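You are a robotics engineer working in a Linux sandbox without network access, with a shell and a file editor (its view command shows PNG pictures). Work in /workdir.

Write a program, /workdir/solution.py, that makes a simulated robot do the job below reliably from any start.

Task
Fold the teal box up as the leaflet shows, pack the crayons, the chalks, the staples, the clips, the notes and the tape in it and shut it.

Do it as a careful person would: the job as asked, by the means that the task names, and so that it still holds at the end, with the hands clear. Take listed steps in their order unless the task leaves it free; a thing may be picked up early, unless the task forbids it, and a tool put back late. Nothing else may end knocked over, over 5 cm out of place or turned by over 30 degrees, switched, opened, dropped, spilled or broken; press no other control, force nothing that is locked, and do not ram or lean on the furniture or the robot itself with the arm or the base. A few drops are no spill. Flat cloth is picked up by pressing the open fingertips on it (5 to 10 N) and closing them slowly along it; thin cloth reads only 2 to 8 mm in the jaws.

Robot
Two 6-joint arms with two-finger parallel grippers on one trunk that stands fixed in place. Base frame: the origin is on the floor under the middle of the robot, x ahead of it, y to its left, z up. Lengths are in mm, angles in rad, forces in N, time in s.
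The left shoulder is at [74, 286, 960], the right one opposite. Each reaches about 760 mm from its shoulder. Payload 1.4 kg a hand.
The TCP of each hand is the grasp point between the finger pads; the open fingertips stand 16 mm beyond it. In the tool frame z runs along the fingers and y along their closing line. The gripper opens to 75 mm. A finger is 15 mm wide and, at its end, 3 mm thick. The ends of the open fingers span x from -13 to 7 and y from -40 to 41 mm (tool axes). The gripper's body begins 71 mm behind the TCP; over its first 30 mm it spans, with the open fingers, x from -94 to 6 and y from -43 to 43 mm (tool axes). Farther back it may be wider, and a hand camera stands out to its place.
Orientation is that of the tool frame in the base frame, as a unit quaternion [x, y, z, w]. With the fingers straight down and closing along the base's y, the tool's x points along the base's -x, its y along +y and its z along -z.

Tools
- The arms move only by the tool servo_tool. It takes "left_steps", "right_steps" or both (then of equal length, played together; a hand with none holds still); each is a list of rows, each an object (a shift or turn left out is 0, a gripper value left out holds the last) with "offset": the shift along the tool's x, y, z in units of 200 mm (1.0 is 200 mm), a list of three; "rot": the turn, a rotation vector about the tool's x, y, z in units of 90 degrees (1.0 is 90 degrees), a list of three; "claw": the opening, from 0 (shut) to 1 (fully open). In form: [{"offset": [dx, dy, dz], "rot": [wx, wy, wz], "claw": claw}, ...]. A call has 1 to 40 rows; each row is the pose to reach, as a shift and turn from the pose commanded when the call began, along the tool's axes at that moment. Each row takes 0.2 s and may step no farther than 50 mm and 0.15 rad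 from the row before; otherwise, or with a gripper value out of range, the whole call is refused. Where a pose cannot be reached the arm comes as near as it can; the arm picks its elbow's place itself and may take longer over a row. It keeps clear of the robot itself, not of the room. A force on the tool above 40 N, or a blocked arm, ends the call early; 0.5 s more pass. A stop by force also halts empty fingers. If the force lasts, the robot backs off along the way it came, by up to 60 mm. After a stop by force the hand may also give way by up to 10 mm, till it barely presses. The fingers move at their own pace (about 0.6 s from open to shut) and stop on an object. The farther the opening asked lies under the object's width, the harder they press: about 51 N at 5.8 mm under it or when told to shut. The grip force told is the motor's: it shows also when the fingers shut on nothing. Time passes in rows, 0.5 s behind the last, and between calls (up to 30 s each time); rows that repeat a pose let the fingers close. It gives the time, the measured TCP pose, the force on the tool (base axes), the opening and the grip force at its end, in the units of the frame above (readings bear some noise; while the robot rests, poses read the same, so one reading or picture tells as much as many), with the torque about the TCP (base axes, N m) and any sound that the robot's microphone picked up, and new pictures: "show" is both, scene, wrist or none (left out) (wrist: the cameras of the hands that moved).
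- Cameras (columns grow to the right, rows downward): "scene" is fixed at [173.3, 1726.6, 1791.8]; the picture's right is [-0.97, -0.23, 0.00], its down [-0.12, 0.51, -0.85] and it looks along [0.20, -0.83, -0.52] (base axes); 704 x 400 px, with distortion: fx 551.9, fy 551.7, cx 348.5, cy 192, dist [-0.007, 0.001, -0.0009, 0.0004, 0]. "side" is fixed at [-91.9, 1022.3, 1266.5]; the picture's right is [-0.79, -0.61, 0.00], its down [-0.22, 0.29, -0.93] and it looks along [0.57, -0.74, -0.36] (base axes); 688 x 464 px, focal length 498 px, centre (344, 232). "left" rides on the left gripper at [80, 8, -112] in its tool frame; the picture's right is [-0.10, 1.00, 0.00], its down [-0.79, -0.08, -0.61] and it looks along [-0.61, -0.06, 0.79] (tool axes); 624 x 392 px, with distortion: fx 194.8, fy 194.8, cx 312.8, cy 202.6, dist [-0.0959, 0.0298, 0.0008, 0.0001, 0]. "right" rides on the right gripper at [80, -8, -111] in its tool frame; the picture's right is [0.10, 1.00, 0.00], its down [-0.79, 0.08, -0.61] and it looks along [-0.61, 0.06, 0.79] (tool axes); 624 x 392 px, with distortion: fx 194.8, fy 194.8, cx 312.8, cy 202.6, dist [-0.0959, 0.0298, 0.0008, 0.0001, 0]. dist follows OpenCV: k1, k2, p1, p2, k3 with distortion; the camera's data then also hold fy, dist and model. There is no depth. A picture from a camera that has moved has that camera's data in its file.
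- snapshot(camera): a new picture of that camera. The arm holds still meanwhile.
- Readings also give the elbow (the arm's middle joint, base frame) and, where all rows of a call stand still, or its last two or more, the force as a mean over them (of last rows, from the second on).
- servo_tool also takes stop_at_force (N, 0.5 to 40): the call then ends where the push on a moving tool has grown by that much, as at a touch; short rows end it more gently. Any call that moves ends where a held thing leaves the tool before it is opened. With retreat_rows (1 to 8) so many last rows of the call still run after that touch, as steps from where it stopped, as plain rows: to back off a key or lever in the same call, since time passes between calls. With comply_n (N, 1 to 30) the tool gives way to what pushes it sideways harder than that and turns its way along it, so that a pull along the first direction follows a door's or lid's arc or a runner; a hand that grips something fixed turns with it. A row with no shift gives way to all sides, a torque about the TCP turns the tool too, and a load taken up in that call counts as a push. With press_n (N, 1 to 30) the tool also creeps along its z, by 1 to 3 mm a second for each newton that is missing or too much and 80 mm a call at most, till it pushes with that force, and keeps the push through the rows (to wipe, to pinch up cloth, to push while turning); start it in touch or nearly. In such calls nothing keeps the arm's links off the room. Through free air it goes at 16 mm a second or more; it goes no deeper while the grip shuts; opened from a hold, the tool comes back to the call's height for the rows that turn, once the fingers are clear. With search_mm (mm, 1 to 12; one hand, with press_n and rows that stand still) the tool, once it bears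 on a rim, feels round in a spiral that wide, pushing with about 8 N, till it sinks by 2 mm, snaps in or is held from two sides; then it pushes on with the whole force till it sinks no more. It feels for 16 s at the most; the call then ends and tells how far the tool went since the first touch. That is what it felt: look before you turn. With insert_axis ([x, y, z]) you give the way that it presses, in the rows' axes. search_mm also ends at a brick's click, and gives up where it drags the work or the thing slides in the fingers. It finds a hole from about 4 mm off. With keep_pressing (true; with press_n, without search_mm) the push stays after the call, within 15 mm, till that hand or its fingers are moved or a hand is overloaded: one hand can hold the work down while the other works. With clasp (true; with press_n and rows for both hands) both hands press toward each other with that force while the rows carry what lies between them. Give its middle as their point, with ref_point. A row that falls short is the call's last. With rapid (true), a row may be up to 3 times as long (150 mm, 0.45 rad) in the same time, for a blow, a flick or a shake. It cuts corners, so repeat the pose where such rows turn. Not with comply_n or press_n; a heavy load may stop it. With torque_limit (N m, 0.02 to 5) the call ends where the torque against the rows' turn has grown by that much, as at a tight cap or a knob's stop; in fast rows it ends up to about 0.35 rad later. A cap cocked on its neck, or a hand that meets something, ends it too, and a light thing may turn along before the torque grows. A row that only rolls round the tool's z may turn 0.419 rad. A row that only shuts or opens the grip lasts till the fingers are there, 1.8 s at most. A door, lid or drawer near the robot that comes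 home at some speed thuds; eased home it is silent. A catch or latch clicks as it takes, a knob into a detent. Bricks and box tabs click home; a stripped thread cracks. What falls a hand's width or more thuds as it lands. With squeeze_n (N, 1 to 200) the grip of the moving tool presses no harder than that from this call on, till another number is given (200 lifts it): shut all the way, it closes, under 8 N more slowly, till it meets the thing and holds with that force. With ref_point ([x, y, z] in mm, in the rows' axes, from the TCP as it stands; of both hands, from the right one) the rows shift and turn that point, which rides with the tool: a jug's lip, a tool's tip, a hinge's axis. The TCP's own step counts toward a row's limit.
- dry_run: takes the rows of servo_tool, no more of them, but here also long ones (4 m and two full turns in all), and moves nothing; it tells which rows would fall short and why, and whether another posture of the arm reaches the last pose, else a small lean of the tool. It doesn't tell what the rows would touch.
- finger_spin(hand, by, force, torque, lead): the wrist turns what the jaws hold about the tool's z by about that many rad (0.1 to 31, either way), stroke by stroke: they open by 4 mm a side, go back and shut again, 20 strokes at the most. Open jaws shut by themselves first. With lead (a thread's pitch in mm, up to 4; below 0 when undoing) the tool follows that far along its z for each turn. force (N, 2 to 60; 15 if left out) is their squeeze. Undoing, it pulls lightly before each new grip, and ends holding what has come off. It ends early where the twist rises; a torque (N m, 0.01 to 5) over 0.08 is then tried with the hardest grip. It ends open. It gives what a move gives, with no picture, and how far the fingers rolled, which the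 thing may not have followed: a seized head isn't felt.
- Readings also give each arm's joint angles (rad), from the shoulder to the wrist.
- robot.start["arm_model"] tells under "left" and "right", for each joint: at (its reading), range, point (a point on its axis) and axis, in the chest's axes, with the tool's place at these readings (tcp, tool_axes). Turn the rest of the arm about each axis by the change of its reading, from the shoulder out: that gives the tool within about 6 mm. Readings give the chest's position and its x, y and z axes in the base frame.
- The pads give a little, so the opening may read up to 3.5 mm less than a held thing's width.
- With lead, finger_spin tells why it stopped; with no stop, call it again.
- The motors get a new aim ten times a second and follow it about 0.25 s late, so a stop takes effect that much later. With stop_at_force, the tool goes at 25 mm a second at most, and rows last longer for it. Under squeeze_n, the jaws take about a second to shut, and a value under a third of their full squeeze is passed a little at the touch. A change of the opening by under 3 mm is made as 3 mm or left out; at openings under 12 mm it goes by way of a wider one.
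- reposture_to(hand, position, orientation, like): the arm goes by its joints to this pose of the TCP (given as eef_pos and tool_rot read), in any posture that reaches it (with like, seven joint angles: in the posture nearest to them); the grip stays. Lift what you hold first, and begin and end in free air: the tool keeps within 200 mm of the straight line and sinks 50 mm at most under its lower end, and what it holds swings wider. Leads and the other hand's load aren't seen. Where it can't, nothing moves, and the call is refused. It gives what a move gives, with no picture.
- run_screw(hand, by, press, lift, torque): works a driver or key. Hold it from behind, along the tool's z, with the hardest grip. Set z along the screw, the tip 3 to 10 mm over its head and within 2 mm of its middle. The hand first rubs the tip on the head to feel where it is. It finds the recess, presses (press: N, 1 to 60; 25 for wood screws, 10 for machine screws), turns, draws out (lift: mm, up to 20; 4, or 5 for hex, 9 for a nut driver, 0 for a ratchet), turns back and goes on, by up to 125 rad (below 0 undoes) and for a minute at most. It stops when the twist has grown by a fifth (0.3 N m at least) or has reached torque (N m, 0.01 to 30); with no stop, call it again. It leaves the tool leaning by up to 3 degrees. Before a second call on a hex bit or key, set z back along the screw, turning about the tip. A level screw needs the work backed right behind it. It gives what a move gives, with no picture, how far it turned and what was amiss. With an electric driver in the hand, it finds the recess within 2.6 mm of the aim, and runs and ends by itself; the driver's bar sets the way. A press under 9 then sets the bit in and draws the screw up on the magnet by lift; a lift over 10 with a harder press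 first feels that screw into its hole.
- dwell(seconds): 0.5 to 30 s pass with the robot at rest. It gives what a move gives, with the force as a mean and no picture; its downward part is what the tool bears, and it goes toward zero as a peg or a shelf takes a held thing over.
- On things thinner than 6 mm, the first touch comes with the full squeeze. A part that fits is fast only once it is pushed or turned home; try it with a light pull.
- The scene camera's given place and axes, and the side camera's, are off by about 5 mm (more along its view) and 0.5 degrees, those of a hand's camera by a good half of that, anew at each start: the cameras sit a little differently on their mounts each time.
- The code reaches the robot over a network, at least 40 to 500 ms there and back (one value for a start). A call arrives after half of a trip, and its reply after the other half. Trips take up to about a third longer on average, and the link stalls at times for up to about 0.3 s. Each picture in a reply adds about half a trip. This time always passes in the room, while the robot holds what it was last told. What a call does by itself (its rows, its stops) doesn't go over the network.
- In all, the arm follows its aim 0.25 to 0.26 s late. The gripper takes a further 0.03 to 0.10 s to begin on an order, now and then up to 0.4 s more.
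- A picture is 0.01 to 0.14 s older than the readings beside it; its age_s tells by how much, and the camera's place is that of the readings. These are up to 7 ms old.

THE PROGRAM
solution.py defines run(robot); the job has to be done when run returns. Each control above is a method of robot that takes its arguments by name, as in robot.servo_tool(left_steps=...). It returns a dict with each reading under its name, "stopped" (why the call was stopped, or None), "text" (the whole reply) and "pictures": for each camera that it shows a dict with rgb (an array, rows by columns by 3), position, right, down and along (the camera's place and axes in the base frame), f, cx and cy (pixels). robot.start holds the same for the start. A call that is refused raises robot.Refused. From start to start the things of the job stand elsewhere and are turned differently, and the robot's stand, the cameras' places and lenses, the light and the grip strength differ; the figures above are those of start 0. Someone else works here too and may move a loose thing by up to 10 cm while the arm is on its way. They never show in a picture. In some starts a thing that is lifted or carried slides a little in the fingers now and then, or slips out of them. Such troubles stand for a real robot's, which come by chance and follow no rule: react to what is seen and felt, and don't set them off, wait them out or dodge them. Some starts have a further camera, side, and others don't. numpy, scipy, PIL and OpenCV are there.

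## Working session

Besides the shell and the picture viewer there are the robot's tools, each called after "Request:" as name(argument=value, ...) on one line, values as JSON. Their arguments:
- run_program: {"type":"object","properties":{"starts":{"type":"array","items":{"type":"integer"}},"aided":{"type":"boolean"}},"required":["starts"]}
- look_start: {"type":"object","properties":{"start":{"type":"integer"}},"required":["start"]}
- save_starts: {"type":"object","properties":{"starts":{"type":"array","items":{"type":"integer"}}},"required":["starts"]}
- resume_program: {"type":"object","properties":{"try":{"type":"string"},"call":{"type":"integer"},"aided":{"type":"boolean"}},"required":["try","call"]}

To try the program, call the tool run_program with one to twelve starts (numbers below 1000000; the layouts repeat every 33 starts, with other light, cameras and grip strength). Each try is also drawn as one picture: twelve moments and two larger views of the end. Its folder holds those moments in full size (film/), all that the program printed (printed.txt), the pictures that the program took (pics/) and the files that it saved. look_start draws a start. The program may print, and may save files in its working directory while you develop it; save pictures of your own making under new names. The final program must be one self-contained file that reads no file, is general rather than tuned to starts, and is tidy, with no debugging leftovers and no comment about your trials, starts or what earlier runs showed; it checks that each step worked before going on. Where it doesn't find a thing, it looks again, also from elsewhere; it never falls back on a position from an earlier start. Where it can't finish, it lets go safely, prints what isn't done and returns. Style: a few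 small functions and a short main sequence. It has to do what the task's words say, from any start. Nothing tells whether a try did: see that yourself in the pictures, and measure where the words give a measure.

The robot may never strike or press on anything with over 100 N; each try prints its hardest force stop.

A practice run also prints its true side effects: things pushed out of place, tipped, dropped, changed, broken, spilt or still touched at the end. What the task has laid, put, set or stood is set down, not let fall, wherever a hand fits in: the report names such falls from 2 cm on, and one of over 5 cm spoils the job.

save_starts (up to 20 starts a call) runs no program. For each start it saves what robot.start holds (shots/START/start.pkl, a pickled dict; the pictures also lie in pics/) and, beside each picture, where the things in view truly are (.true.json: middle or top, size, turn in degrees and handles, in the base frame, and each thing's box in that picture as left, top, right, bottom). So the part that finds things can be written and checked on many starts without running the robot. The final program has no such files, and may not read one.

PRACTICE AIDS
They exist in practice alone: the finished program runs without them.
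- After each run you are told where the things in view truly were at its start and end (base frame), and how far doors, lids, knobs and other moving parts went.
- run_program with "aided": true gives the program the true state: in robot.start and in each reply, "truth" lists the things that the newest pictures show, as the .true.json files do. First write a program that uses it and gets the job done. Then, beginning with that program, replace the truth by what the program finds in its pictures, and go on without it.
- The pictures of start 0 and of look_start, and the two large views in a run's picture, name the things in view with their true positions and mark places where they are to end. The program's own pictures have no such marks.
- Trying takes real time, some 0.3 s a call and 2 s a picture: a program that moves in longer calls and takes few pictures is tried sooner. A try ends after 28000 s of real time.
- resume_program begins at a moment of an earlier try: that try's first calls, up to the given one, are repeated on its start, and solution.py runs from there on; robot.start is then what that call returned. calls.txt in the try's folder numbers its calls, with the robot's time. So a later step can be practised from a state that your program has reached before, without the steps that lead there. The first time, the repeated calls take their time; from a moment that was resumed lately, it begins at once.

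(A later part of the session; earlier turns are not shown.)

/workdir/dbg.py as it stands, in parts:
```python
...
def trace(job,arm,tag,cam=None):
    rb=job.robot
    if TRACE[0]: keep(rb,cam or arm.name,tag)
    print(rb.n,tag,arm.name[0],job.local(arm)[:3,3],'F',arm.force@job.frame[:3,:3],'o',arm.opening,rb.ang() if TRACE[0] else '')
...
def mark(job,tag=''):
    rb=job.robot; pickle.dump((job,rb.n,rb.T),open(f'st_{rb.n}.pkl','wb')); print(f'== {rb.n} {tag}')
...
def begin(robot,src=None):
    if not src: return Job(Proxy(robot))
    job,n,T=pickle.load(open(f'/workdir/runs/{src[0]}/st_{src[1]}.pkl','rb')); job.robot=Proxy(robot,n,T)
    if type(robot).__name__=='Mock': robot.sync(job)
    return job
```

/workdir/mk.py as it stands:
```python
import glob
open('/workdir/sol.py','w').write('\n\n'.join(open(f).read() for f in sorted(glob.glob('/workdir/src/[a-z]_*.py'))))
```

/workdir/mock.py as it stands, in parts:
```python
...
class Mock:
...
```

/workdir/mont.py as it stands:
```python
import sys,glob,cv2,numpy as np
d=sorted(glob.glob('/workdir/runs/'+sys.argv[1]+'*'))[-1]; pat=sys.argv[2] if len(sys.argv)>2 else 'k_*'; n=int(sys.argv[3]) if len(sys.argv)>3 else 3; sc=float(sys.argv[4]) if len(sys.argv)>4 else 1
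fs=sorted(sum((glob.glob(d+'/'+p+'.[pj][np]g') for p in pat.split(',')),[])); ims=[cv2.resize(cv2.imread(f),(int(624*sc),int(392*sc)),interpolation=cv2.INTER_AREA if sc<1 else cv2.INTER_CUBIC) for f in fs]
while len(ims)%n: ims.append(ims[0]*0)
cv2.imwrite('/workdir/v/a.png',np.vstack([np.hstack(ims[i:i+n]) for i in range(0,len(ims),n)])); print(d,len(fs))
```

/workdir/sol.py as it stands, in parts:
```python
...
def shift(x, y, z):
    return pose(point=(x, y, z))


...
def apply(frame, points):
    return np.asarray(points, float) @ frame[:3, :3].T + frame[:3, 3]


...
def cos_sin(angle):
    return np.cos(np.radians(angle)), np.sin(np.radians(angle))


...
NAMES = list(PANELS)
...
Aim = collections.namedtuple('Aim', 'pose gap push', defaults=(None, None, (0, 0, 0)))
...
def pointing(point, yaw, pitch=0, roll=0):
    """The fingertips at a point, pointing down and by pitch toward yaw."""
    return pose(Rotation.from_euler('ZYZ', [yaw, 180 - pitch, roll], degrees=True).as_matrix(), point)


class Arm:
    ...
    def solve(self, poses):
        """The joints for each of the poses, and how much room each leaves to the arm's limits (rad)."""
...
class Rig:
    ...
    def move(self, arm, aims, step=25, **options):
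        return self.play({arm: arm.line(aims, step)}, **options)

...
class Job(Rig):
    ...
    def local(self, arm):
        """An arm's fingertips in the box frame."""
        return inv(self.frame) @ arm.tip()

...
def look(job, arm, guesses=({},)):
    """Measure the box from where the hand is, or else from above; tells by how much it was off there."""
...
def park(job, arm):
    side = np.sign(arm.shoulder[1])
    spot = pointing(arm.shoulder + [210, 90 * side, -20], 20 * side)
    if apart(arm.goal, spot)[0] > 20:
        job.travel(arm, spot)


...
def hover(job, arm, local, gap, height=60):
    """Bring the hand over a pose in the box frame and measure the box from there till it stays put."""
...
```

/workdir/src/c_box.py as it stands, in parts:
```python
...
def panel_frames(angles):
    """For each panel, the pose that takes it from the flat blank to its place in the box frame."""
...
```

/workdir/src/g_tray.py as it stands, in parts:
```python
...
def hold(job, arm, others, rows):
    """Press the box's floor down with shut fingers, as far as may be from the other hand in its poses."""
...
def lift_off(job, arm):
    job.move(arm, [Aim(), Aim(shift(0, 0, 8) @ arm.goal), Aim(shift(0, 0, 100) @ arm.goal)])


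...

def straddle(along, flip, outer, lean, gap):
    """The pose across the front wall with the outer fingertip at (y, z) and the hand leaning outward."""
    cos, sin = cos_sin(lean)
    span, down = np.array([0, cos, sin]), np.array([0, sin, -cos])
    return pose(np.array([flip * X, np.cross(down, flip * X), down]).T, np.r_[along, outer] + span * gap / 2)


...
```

Request:
resume_program(try="runs/027_start15", call=94, aided=true)

```text
start 15: the program ran to its end; ended at 581 s after 172 calls; force stops 5, the hardest at 42 N; side effects: none; picture: runs/036_start15/film.png
truly, at the start (base frame, mm): teal box middle [409.0, 184.0, 741.0], turned -99.0 degrees; crayons middle [448.0, -168.0, 761.0], turned 40.0 degrees; teal box inside top [410.0, 183.0, 743.0], turned -99.0 degrees; chalks middle [532.0, -97.0, 761.0], turned 40.0 degrees; staples middle [504.0, -235.0, 760.0], turned 40.0 degrees; clips middle [589.0, -165.0, 761.0], turned 40.0 degrees; notes middle [561.0, -303.0, 761.0], turned 40.0 degrees; tape middle [645.0, -232.0, 761.0], turned 40.0 degrees; teal box right front ear middle [290.0, 73.0, 741.0], turned to -0.0 degrees (shut 90.0, open 0.0); teal box right side middle [387.0, 56.0, 741.0], turned to 0.0 degrees (shut 90.0, open 0.0); teal box front wall middle [313.0, 200.0, 741.0], turned to -0.0 degrees (shut 90.0, open 0.0); teal box wall top middle [288.0, 204.0, 741.0], turned to -0.0 degrees (shut 90.0, open 0.0); teal box inner wall middle [263.0, 208.0, 741.0], turned to -0.0 degrees (shut 90.0, open 0.0); teal box right back ear middle [482.0, 41.0, 741.0], turned to 0.0 degrees (shut 90.0, open 0.0); teal box back wall middle [504.0, 168.0, 741.0], turned to -0.0 degrees (shut 90.0, open 0.0); teal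 box left front ear middle [332.0, 327.0, 741.0], turned to -0.0 degrees (shut 90.0, open 0.0)
truly, at the end (base frame, mm): teal box middle [513.0, 169.0, 741.0], turned -104.0 degrees; crayons middle [448.0, -168.0, 761.0], turned 40.0 degrees; teal box inside top [514.0, 169.0, 743.0], turned -104.0 degrees; chalks middle [532.0, -97.0, 761.0], turned 40.0 degrees; staples middle [504.0, -235.0, 760.0], turned 40.0 degrees; clips middle [589.0, -165.0, 761.0], turned 40.0 degrees; notes middle [561.0, -303.0, 761.0], turned 40.0 degrees; tape middle [645.0, -232.0, 761.0], turned 40.0 degrees; teal box inner wall middle [405.0, 197.0, 793.0], turned to 70.4 degrees (shut 90.0, open 0.0); teal box wall top middle [402.0, 198.0, 769.0], turned to -0.8 degrees (shut 90.0, open 0.0); teal box front wall middle [423.0, 193.0, 755.0], turned to 35.0 degrees (shut 90.0, open 0.0); teal box right front ear middle [425.0, 103.0, 771.0], turned to 94.2 degrees (shut 90.0, open 0.0); teal box left front ear middle [463.0, 271.0, 771.0], turned to 84.4 degrees (shut 90.0, open 0.0); teal box right side middle [484.0, 60.0, 763.0], turned to 72.7 degrees (shut 90.0, open 0.0); teal box left side middle [541.0, 279.0, 763.0], turned to 73.9 degrees (shut 90.0, open 0.0); teal box back wall middle [606.0, 145.0, 742.0], turned to 0.0 degrees (shut 90.0, open 0.0)
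truly, parts that move: teal box right front ear turns from 90 (shut) to 0 (open) degrees: -0 at the start, -0 to 168.9 on the way, 94.2 at the end; teal box right side turns from 90 (shut) to 0 (open) degrees: 0 at the start, 0 to 75.7 on the way, 72.7 at the end; teal box front wall turns from 90 (shut) to 0 (open) degrees: -0 at the start, -0.7 to 71.6 on the way, 35 at the end; teal box wall top turns from 90 (shut) to 0 (open) degrees: -0 at the start, -5.5 to 10.1 on the way, -0.8 at the end; teal box inner wall turns from 90 (shut) to 0 (open) degrees: -0 at the start, -0 to 150.7 on the way, 70.4 at the end; teal box right back ear turns from 90 (shut) to 0 (open) degrees: 0 at the start, 0 to 0.3 on the way, 0.2 at the end; teal box back wall turns from 90 (shut) to 0 (open) degrees: -0 at the start, -1 to 1.7 on the way, 0 at the end; teal box left front ear turns from 90 (shut) to 0 (open) degrees: -0 at the start, -0 to 159.7 on the way, 84.4 at the end
3 -4.2 -1.8] fw:16 iw:85 rs:70 rfe:92 ls:73 lfe:85 | iw:82 wt:1 fw:19 rfe:93 lfe:79 rs:69 ls:74 box 483,177,742 -101 t0
== 233 
[  0. -74.   0.] -1 -10 455
  inside 18 depth 15 end 80
236 seel ok 0.96/0.02 d[-0.6 -1.7  0.1] fw:21 iw:79 rs:71 rfe:93 ls:72 lfe:85 | iw:82 fw:19 wt:1 lfe:79 rfe:93 rs:69 ls:74 box 483,177,742 -101 t0
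  ! 239 ['stopped in row 16 (left hand): the force on the tool passed its limit at 40 N (the readings are from after the stop); the commanded pose is now the me']
240 fold 80 45 55 l [  2.9 -76.3  27.3] F [-0.4  0.2  2.8] o 52.1 fw:70 iw:82 lfe:84 rfe:93 ls:74 rs:69 box 486,174,741 -101 t0
244 seel ok 0.88/0.02 d[10.6 -2.1  1.4] fw:35 iw:80 rs:70 rfe:92 ls:73 lfe:85 | iw:82 fw:34 rfe:93 lfe:84 rs:69 ls:74 box 493,172,741 -101 t0
== 244 
247 seel ok 0.92/0.03 d[ 1.7  1.4 -2.6] fw:35 iw:81 rs:69 rfe:92 ls:74 lfe:84 | iw:82 fw:34 lfe:84 rfe:93 ls:74 rs:69 box 493,172,741 -101 t0
  hold [60.  50.   3.1] [ 0.1  0.5 -0.8] 1.0 18.0 0.02
  ! 251 ['stopped in row 5 (right hand): the arm was blocked (hand on something outside); the commanded pose is now the measured one']
  ! 252 ['stopped in row 8 (right hand): the arm was blocked (hand on something outside); the commanded pose is now the measured one']
253 up l [ -4.3 -46.9  61.3] F [ 0.2 -0.3 -0.4] o 74.7 iw:73 fw:57 rs:71 bw:2 rfe:95 lfe:85 box 510,170,744 -104 t2
  ! 254 ['stopped in row 6 (right hand): the arm was blocked (hand on something outside); the commanded pose is now the measured one']
255 near l [ 12.3   0.6 112. ] F [ 0.2  0.5 -0.7] o 43.1 rs:73 iw:76 rfe:94 wt:1 fw:47 lfe:85 box 515,169,741 -105 t0
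  ! 256 ['stopped in row 12 (left hand): the arm was blocked (arm near the other arm); the commanded pose is now the measured one']
257 level l [10.7 -7.9 77.8] F [-0.1  2.3 -0.6] o 40.0 rs:73 iw:76 wt:1 fw:46 rfe:94 lfe:85 box 516,169,741 -105 t0
  ! 258 ['stopped in row 21 (right hand): the arm was blocked (hand on something outside); the commanded pose is now the measured one']
259 down l [  9.7 -32.8  10.8] F [1.3 0.2 2.3] o 31.9 fw:32 rs:73 iw:76 rfe:94 lfe:85 box 515,169,741 -105 t0
  ! 260 ['stopped in row 5 (right hand): the arm was blocked (hand on something outside); the commanded pose is now the measured one']
261 shut l [  5.  -52.8  11.1] F [-1.1 -0.2 -0.1] o 0.0 fw:34 iw:73 rs:73 rfe:94 lfe:85 box 515,169,741 -105 t0
266 seel ok 0.74/0.02 d[20.6 -0.8  2.8] fw:45 iw:106 rs:71 rfe:92 ls:74 lfe:84 | iw:70 fw:35 rfe:94 lfe:84 rs:73 ls:74 box 513,169,741 -104 t0
== 266
```

```bash
cd /workdir; head -75 runs/036_start15/printed.txt | cut -c1-190 | sed 's/(the readings.*//'
```

```text
97 seel ok 0.91/0.05 d[-3.5 -3.7 -1.3] rs:77 ls:76 | ls:78 box 414,183,741 -99 t0
  hold [59.9 50.   3.1] [ 0.1  0.5 -0.8] 61.0 7.0 0.54
102 ear l [-94.3 -32.5  19.1] F [-0.4 -3.1  0.6] o 0.0 lfe:160 ls:65 rs:76 box 414,183,741 -99 t0
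107 seel ok 0.94/0.01 d[ 1.7  3.6 -0.8] rs:77 ls:70 lfe:85 | lfe:85 ls:66 rs:75 box 414,184,741 -99 t0
== 107 
111 seer ok 0.98/0.03 d[-1.3  3.4 -0.3] rs:74 ls:68 lfe:85 | rs:75 lfe:85 ls:66 box 414,184,741 -99 t0
  hold [-60.   50.    3.2] [ 0.1 -0.4 -0.9] 34.0 16.0 1.07
116 ear r [ 99.5 -31.3  15.3] F [-4.7  2.6 -0.2] o 0.0 rfe:169 rs:70 ls:66 lfe:85 box 414,184,741 -99 t0
121 seer ok 0.91/0.04 d[ 4.6 -2.   6.6] rs:68 rfe:22 ls:67 lfe:85 | rfe:89 rs:69 lfe:85 ls:66 box 414,184,741 -99 t0
== 121 
124 seer ok 0.94/0.04 d[-1.7 -0.4 -6.5] rs:69 rfe:22 ls:67 lfe:85 | rfe:89 rs:69 lfe:85 ls:66 box 414,184,741 -99 t0
  hold [-60.   50.    3.2] [ 0.1 -0.4 -0.9] 42.0 17.0 1.06
129 ear r [ 98.8 -29.9  20.2] F [-0.1  0.4  0.5] o 0.0 rfe:168 rs:69 ls:66 lfe:85 box 414,184,741 -99 t0
134 seer ok 0.87/0.03 d[-1.1  2.9  2.6] rs:68 rfe:94 ls:67 lfe:85 | rfe:94 rs:69 lfe:85 box 414,184,741 -99 t0
== 134 
[  10.  -125.9    0. ] -1 0 3
138 seel ok 0.93/0.02 d[-1.6 -2.  -1.6] rs:70 rfe:94 ls:66 lfe:85 | rfe:94 lfe:85 rs:69 ls:66 box 414,184,741 -99 t0
  ! 140 ["left hand out of reach, approached as far as the arm can: row 12 (row 12: the arm would meet the robot's body; short by 4.0 mm and 0.017 rad)"]
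  ! 141 ["left hand out of reach, approached as far as the arm can: row 3 (row 3: the arm would meet the robot's body; short by 6.0 mm and 0.017 rad)"]
  ! 142 ["left hand out of reach, approached as far as the arm can: row 5 (row 5: the arm would meet the robot's body; short by 5.0 mm and 0.035 rad)", 'stopped in row 6 (left hand): the for
143 pry l [  13.5 -141.     5.2] F [ 0.4 -0.1  1.9] o 57.0 iw:1 wt:1 rfe:94 lfe:84 rs:69 ls:66 box 414,182,742 -99 t0
147 seel ok 0.90/0.02 d[0.6 0.3 0.7] iw:6 rs:70 rfe:94 ls:72 lfe:85 | iw:1 wt:1 rfe:94 lfe:85 rs:69 ls:78 box 416,186,742 -98 t0
== 147 
[  10.  -125.9    0. ] -1 0 3
150 seel ok 0.92/0.01 d[ 1.7 -0.2 -0.7] iw:4 rs:70 rfe:94 ls:76 lfe:85 | iw:1 wt:1 rfe:94 lfe:85 rs:69 ls:78 box 416,186,742 -98 t0
  ! 152 ["left hand out of reach, approached as far as the arm can: row 11 (row 11: the arm would meet the robot's body; short by 4.0 mm and 0.017 rad)"]
  ! 153 ["left hand out of reach, approached as far as the arm can: row 4 (row 4: the arm would meet the robot's body; short by 9.0 mm and 0.035 rad)", 'stopped in row 4 (left hand): the for
156 pry l [   5.6 -134.8   22.2] F [ 2.7 -2.4 30.6] o 33.5 iw:49 wt:2 rfe:94 lfe:122 rs:69 ls:88 box 420,185,741 -98 t0
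160 seel ok 0.90/0.02 d[4.6 2.5 1.1] iw:19 rs:70 rfe:94 ls:78 lfe:85 | iw:20 wt:-1 rfe:94 lfe:85 rs:69 ls:78 box 423,188,742 -98 t0
== 160 
[  10.  -125.9    0. ] -1 0 4
  inside 29 depth 14 end 157.51790208542053
163 seel ok 0.92/0.02 d[ 2.   0.7 -0.3] iw:19 rs:70 rfe:94 ls:78 lfe:85 | iw:20 wt:-1 rfe:94 lfe:85 rs:69 ls:78 box 423,188,742 -98 t0
  ! 166 ['stopped in row 21 (left hand): the held thing left the tool; the commanded pose is now the measured one']
167 fold 110 45 38 l [   6.2 -134.6   33.7] F [-0.4 -0.4  0.3] o 31.9 wt:1 iw:22 rfe:94 lfe:79 rs:69 ls:78 box 425,188,742 -99 t0
171 seel ok 0.91/0.02 d[ 4.1 -1.8  0.1] iw:23 rs:70 rfe:93 ls:78 lfe:85 | iw:22 wt:1 rfe:94 lfe:79 rs:69 ls:78 box 426,187,742 -98 t0
== 171 
[  10.  -125.9    0. ] -1 0 5
  inside 30 depth 17 end 158.53931688562764
174 seel ok 0.92/0.02 d[-0.1  0.1 -0.1] iw:23 rs:70 rfe:94 ls:78 lfe:85 | iw:22 wt:1 rfe:94 lfe:79 rs:69 ls:78 box 426,187,742 -98 t0
  ! 176 ['stopped in row 9 (left hand): the force on the tool passed its limit at 41 N 
178 fold 110 45 38 l [   6.1 -102.5   15.7] F [-0.1 -1.  26.5] o 31.9 iw:9 rfe:94 lfe:79 rs:69 ls:78 box 426,187,742 -98 t0
180 fold 159 45 15 l [  6.3 -94.4   8. ] F [-0.1  2.8 26.1] o 8.7 iw:9 rfe:94 lfe:79 rs:69 ls:78 box 425,188,742 -98 t0
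184 seel ok 0.91/0.02 d[-1.4  1.   0.3] iw:10 rs:70 rfe:93 ls:78 lfe:85 | iw:9 rfe:94 lfe:79 rs:69 ls:78 box 425,188,742 -98 t0
== 184 
[  10.  -125.9    0. ] -1 0 4
  inside 27 depth 8 end 155.49708341971711
187 seel ok 0.93/0.02 d[-0.6 -1.2 -0.4] iw:9 rs:70 rfe:93 ls:78 lfe:85 | iw:9 rfe:94 lfe:79 rs:69 ls:78 box 425,188,742 -98 t0
191 fold 110 45 36 l [   4.2 -128.4   21.4] F [ 0.6 -3.7 25.2] o 38.8 iw:58 wt:3 rfe:94 lfe:79 rs:69 ls:77 box 431,187,742 -99 t0
193 fold 155 45 15 l [   4.6 -127.7   21.6] F [ 0.8 -4.2 25.4] o 37.8 iw:61 wt:1 rfe:94 lfe:79 rs:69 ls:77 box 431,187,742 -99 t0
197 seel ok 0.91/0.02 d[10.2 -0.3  0.1] iw:27 rs:70 rfe:93 ls:79 lfe:85 | iw:28 rfe:94 lfe:73 rs:69 ls:78 box 435,186,742 -99 t0
== 197 
[  10.  -125.9    0. ] -1 0 6
  inside 32 depth 20 end 160.6066648081562
200 seel ok 0.92/0.02 d[0.9 0.8 0.3] iw:27 rs:70 rfe:93 ls:78 lfe:85 | iw:28 rfe:94 lfe:73 rs:69 ls:78 box 435,186,742 -99 t0
204 fold 110 39 38 l [   7.2 -107.4   14.6] F [ 0.1 -2.5 24.8] o 30.4 iw:107 wt:10 rfe:94 lfe:73 rs:69 ls:78 box 435,186,742 -99 t0
206 fold 161 45 15 l [   6.8 -100.     8.4] F [-0.3  1.5 22.9] o 9.3 iw:151 wt:6 rfe:94 lfe:80 rs:69 ls:78 box 435,186,742 -99 t0
210 seel ok 0.90/0.02 d[-1.5 -0.9  0.3] iw:90 rs:70 rfe:93 ls:79 lfe:85 | iw:82 wt:2 rfe:94 lfe:80 rs:69 ls:78 box 435,186,742 -99 t0
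== 210 
[ 10. -74.   0.] -1 -10 109
213 seel ok 0.76/0.03 d[ 1.9 -0.1 -0. ] iw:90 rs:71 rfe:93 ls:77 lfe:85 | iw:82 wt:2 rfe:94 lfe:80 rs:69 ls:78 box 435,186,742 -99 t0
  ! 217 ['stopped in row 7 (left hand): the held thing left the tool; the commanded pose is now the measured one']
218 pry l [  19.9 -108.7   25.7] F [ 1.  -0.7  1.1] o 40.3 iw:92 wt:2 fw:7 rfe:93 lfe:80 rs:69 ls:78 box 446,184,742 -99 t0
222 seel ok 0.76/0.02 d[27.2 -2.1  0.9] fw:9 iw:92 rs:71 rfe:93 ls:77 lfe:85 | iw:82 wt:1 fw:6 rfe:93 lfe:68 rs:69 ls:78 box 464,183,742 -99 t0
== 222 
[  0. -74.   0.] -1 -10 267
  inside 17 depth 9 end 80
225 seel ok 0.69/0.02 d[2.2 1.2 0.2] fw:9 iw:92 rs:71 rfe:93 ls:77 lfe:85 | iw:82 fw:6 wt:1 rfe:93 lfe:68 rs:69 ls:78 box 464,183,742 -99 t0
  ! 228 ['stopped in row 17 (left hand): the force on the tool passed its limit at 41 N 
229 fold 80 45 55 l [  3.9 -78.   28.4] F [0.3 2.2 2.2] o 55.8 iw:90 fw:28 wt:2 lfe:79 rfe:93 ls:74 rs:69 box 482,177,741 -101 t0
233 seel ok 0.91/0.03 d[19.3 -4.2 -1.8] fw:16 iw:85 rs:70 rfe:92 ls:73 lfe:85 | iw:82 wt:1 fw:19 rfe:93 lfe:79 rs:69 ls:74 box 483,177,742 -101 t0
== 233 
[  0. -74.   0.] -1 -10 455
  inside 18 depth 15 end 80
236 seel ok 0.96/0.02 d[-0.6 -1.7  0.1] fw:21 iw:79 rs:71 rfe:93 ls:72 lfe:85 | iw:82 fw:19 wt:1 lfe:79 rfe:93 rs:69 ls:74 box 483,177,742 -101 t0
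```

```bash
cd /workdir; python3 - <<'E'
s=open('src/g_tray.py').read()
old=s[s.index('def straddle'):]
new='''def straddle(along, flip, wall, fold, gap):
    """The hand upright with its inner fingertip on the inner wall, at these angles of the front wall and the fold."""
    frame = panel_frames({**dict.fromkeys(NAMES, 0), 'front wall': wall, 'inner wall': fold})[NAMES.index('inner wall')]
    return pointing(apply(frame, [along, -161, 0]) - Y * (gap / 2 + 1.5), 90 + 90 * flip)


def lock_wall(job, arm, holder, along, flip):
    """Press the inner wall down over the ears, which draws the front wall up, and squeeze the tabs home."""
    def aim(wall, fold, gap, force):
        cos, sin = cos_sin(wall)
        return Aim(job.frame @ straddle(along, flip, wall, fold, gap), gap, job.frame[:3, :3] @ [0, cos, -sin] * force)

    wall, fold = job.angles['front wall'], job.angles['inner wall']
    park(job, holder)
    hover(job, arm, straddle(along, flip, wall, fold - 20, 50), 50, 30)
    hold(job, holder, [aim(wall, fold, 50, 0).pose, aim(90, 150, 50, 0).pose], (10, 30, 50))
    job.move(arm, [aim(wall, fold - 20, 50, 0), aim(wall, fold, 50, 1), aim((wall + 64) / 2, fold + 8, 50, 4), aim(64, 105, 50, 7)], step=6)
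    trace(job, arm, 'up')
    job.move(arm, [aim(77, 118, 50, 11)], step=4)
    trace(job, arm, 'over')
    job.move(arm, [aim(86, 135, 50, 13), aim(90, 150, 50, 13)], step=4)
    trace(job, arm, 'down')
    job.move(arm, [aim(90, 152, 24, 10)] * 2, squeeze_n=200)
    trace(job, arm, 'near')
    job.move(arm, [Aim(job.frame @ pointing([along, -70.5, 15], 90 + 90 * flip), 0, -4 * Z)] * 4)
    trace(job, arm, 'shut')
    job.move(arm, [Aim(None, 40), Aim(None, 40), Aim(shift(0, 0, 90) @ arm.goal)])
    lift_off(job, holder)
    park(job, holder)
'''
s=s.replace(old,new).replace("-13 * Z","-12 * Z")
open('src/g_tray.py','w').write(s)
E
python3 mk.py
cat > solution.py <<'E'
import sys; sys.path.insert(0,'/workdir')
from dbg import *
def run(robot):
    job=begin(robot,('036_start15',244)); arm=job.left
    lock_wall(job,arm,job.right,-10,-1)
    look(job,arm,[{'front wall':90,'wall top':90,'inner wall':90,'left side':90,'right side':90,'left front ear':90,'right front ear':90},{'front wall':40,'inner wall':85}]); mark(job)
E
cat > /tmp/t.py <<'E'
import sys; sys.path.insert(0,'/workdir')
from mock import *
import os; os.chdir('/tmp/m')
m=Mock(15); job=begin(m,('036_start15',244)); arm=job.left
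print(job.local(arm))
for flip in (1,-1):
  for a in ((34,82),(64,105),(90,150)):
    p=straddle(0,flip,*a,50); print(flip,p[:3,3],p[:3,0],arm.solve(job.frame@p))
E
python3 /tmp/t.py;python3 mock.py 15 2>&1 | cut -c1-150 | tail -12
```

```text
[[   0.99    0.01    0.16    5.16]
 [   0.02   -1.     -0.05 -104.86]
 [   0.16    0.05   -0.99   69.21]
 [   0.      0.      0.      1.  ]]
1 [   0.   -129.49   62.73] [ 1. -0. -0.] (array([0.19, 0.35, 2.1 , 0.66, 1.56, 1.56]), np.float64(0.4957100669880452))
1 [  0.   -89.08  56.32] [ 1. -0. -0.] (array([0.19, 0.49, 1.92, 0.7 , 1.56, 1.57]), np.float64(0.4941623586790205))
1 [  0.   -81.65  23.75] [ 1. -0. -0.] (array([0.19, 0.59, 1.92, 0.6 , 1.56, 1.57]), np.float64(0.4930502696030885))
-1 [   0.   -129.49   62.73] [-1.  0. -0.] (array([ 0.47,  0.38,  2.04,  0.68,  1.56, -1.3 ]), np.float64(0.7626180001484699))
-1 [  0.   -89.08  56.32] [-1.  0. -0.] (array([ 0.44,  0.52,  1.87,  0.72,  1.56, -1.33]), np.float64(0.7326400150659589))
-1 [  0.   -81.65  23.75] [-1.  0. -0.] (array([ 0.44,  0.61,  1.87,  0.62,  1.56, -1.33]), np.float64(0.7286673762036973))
247 seel ok 0.97/0.01 d[-0.   -0.38  0.52] fw:36 iw:79 rs:69 rfe:92 ls:73 lfe:85 |  box 409,184,741 -99 t0
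  hold [59.97 50.01  3.06] [ 0.12  0.52 -0.84] 23.0 19.0 0.03
252 up l [  2.68 -63.6   47.58] F [0. 0. 0.] o 50.0  box 409,184,741 -99 t0
254 over l [  4.56 -62.45  23.81] F [0. 0. 0.] o 50.0  box 409,184,741 -99 t0
256 down l [  2.29 -93.78  -4.56] F [0. 0. 0.] o 50.0  box 409,184,741 -99 t0
258 near l [  3.76 -76.86  -1.1 ] F [0. 0. 0.] o 24.0  box 409,184,741 -99 t0
260 shut l [  1.13 -68.95  -0.63] F [0. 0. 0.] o 0.0  box 409,184,741 -99 t0
265 seel ok 0.98/0.01 d[ 0.28  0.   -0.34] fw:37 iw:77 rs:69 rfe:92 ls:73 lfe:85 |  box 409,184,741 -99 t0
== 265 
rows 130
```

Request:
resume_program(try="runs/036_start15", call=244, aided=true)

```text
start 15: the program ran to its end; ended at 569 s after 21 calls; force stops 5, the hardest at 42 N; side effects: none; picture: runs/037_start15/film.png
truly, at the start (base frame, mm): teal box middle [409.0, 184.0, 741.0], turned -99.0 degrees; crayons middle [448.0, -168.0, 761.0], turned 40.0 degrees; teal box inside top [410.0, 183.0, 743.0], turned -99.0 degrees; chalks middle [532.0, -97.0, 761.0], turned 40.0 degrees; staples middle [504.0, -235.0, 760.0], turned 40.0 degrees; clips middle [589.0, -165.0, 761.0], turned 40.0 degrees; notes middle [561.0, -303.0, 761.0], turned 40.0 degrees; tape middle [645.0, -232.0, 761.0], turned 40.0 degrees; teal box right front ear middle [290.0, 73.0, 741.0], turned to -0.0 degrees (shut 90.0, open 0.0); teal box right side middle [387.0, 56.0, 741.0], turned to 0.0 degrees (shut 90.0, open 0.0); teal box front wall middle [313.0, 200.0, 741.0], turned to -0.0 degrees (shut 90.0, open 0.0); teal box wall top middle [288.0, 204.0, 741.0], turned to -0.0 degrees (shut 90.0, open 0.0); teal box inner wall middle [263.0, 208.0, 741.0], turned to -0.0 degrees (shut 90.0,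 open 0.0); teal box right back ear middle [482.0, 41.0, 741.0], turned to 0.0 degrees (shut 90.0, open 0.0); teal box back wall middle [504.0, 168.0, 741.0], turned to -0.0 degrees (shut 90.0, open 0.0); teal box left front ear middle [332.0, 327.0, 741.0], turned to -0.0 degrees (shut 90.0, open 0.0)
truly, at the end (base frame, mm): teal box middle [494.0, 173.0, 741.0], turned -101.0 degrees; crayons middle [448.0, -168.0, 761.0], turned 40.0 degrees; teal box inside top [495.0, 172.0, 743.0], turned -101.0 degrees; chalks middle [532.0, -97.0, 761.0], turned 40.0 degrees; staples middle [504.0, -235.0, 760.0], turned 40.0 degrees; clips middle [589.0, -165.0, 761.0], turned 40.0 degrees; notes middle [561.0, -303.0, 761.0], turned 40.0 degrees; tape middle [645.0, -232.0, 761.0], turned 40.0 degrees; teal box inner wall middle [406.0, 190.0, 798.0], turned to 82.2 degrees (shut 90.0, open 0.0); teal box wall top middle [392.0, 193.0, 780.0], turned to 1.5 degrees (shut 90.0, open 0.0); teal box front wall middle [408.0, 190.0, 759.0], turned to 52.4 degrees (shut 90.0, open 0.0); teal box right back ear middle [566.0, 44.0, 763.0], turned to 0.2 degrees (shut 90.0, open 0.0); teal box right side middle [471.0, 63.0, 763.0], turned to 75.9 degrees (shut 90.0, open 0.0); teal box left front ear middle [438.0, 269.0, 769.0], turned to 84.6 degrees (shut 90.0, open 0.0); teal box right front ear middle [410.0, 104.0, 770.0], turned to 94.3 degrees (shut 90.0, open 0.0); teal box back wall middle [589.0, 153.0, 742.0], turned to 0.0 degrees (shut 90.0, open 0.0)
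truly, parts that move: teal box right front ear turns from 90 (shut) to 0 (open) degrees: -0 at the start, -0 to 168.9 on the way, 94.3 at the end; teal box right side turns from 90 (shut) to 0 (open) degrees: 0 at the start, 0 to 94 on the way, 75.9 at the end; teal box front wall turns from 90 (shut) to 0 (open) degrees: -0 at the start, -0.7 to 92.1 on the way, 52.4 at the end; teal box wall top turns from 90 (shut) to 0 (open) degrees: -0 at the start, -5.5 to 10.1 on the way, 1.5 at the end; teal box inner wall turns from 90 (shut) to 0 (open) degrees: -0 at the start, -0 to 150.7 on the way, 82.2 at the end; teal box right back ear turns from 90 (shut) to 0 (open) degrees: 0 at the start, 0 to 0.3 on the way, 0.2 at the end; teal box back wall turns from 90 (shut) to 0 (open) degrees: -0 at the start, -1 to 0.2 on the way, 0 at the end; teal box left front ear turns from 90 (shut) to 0 (open) degrees: -0 at the start, -0 to 159.7 on the way, 84.6 at the end
247 seel ok 0.90/0.02 d[ 1.   1.  -1.2] fw:35 iw:80 rs:69 rfe:91 ls:75 lfe:84 | iw:82 fw:34 lfe:84 rfe:93 ls:74 rs:69 box 493,172,741 -101 t0
  hold [60.  50.   3.1] [ 0.1  0.5 -0.8] 23.0 19.0 0.03
252 up l [-12.7 -80.7  53.1] F [-0.3 -4.6  7.6] o 50.5 wt:4 iw:100 fw:79 rs:79 lfe:121 rfe:131 box 493,172,741 -101 t0
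254 over l [-12.3 -65.6  46.9] F [ 0.5 -5.  14.1] o 50.5 wt:4 iw:99 fw:90 rs:94 lfe:138 rfe:152 box 493,172,741 -101 t0
256 down l [-11.4 -69.2  42.4] F [ 0.7 -3.8 28. ] o 50.5 wt:4 iw:99 fw:91 rs:94 lfe:138 rfe:152 box 493,172,741 -101 t0
258 near l [-11.9 -56.8  44.7] F [ 1.7 -8.5 23.1] o 32.5 iw:106 wt:-5 fw:92 rs:94 lfe:138 rfe:151 box 493,172,741 -101 t0
260 shut l [-12.5 -57.2  44.2] F [ 3.  -8.1 24.4] o 31.6 iw:107 wt:-5 fw:92 rs:94 lfe:138 rfe:151 box 493,172,741 -101 t0
  ! 263 ['right hand out of reach, approached as far as the arm can: row 1 (row 1: the arm would meet the other arm; short by 5.0 mm and 0.0 rad)']
265 seel ok 0.85/0.02 d[ 0.9  1.1 -0.6] fw:53 iw:82 rs:74 rfe:92 ls:77 lfe:84 | iw:82 wt:2 fw:52 rs:76 lfe:85 rfe:94 box 494,173,741 -101 t0
== 265
```

```bash
cd /workdir; python3 mont.py 037 'k_247*,k_252*,k_254*,k_260*' 2 1.1
```

```text
/workdir/runs/037_start15 4
```

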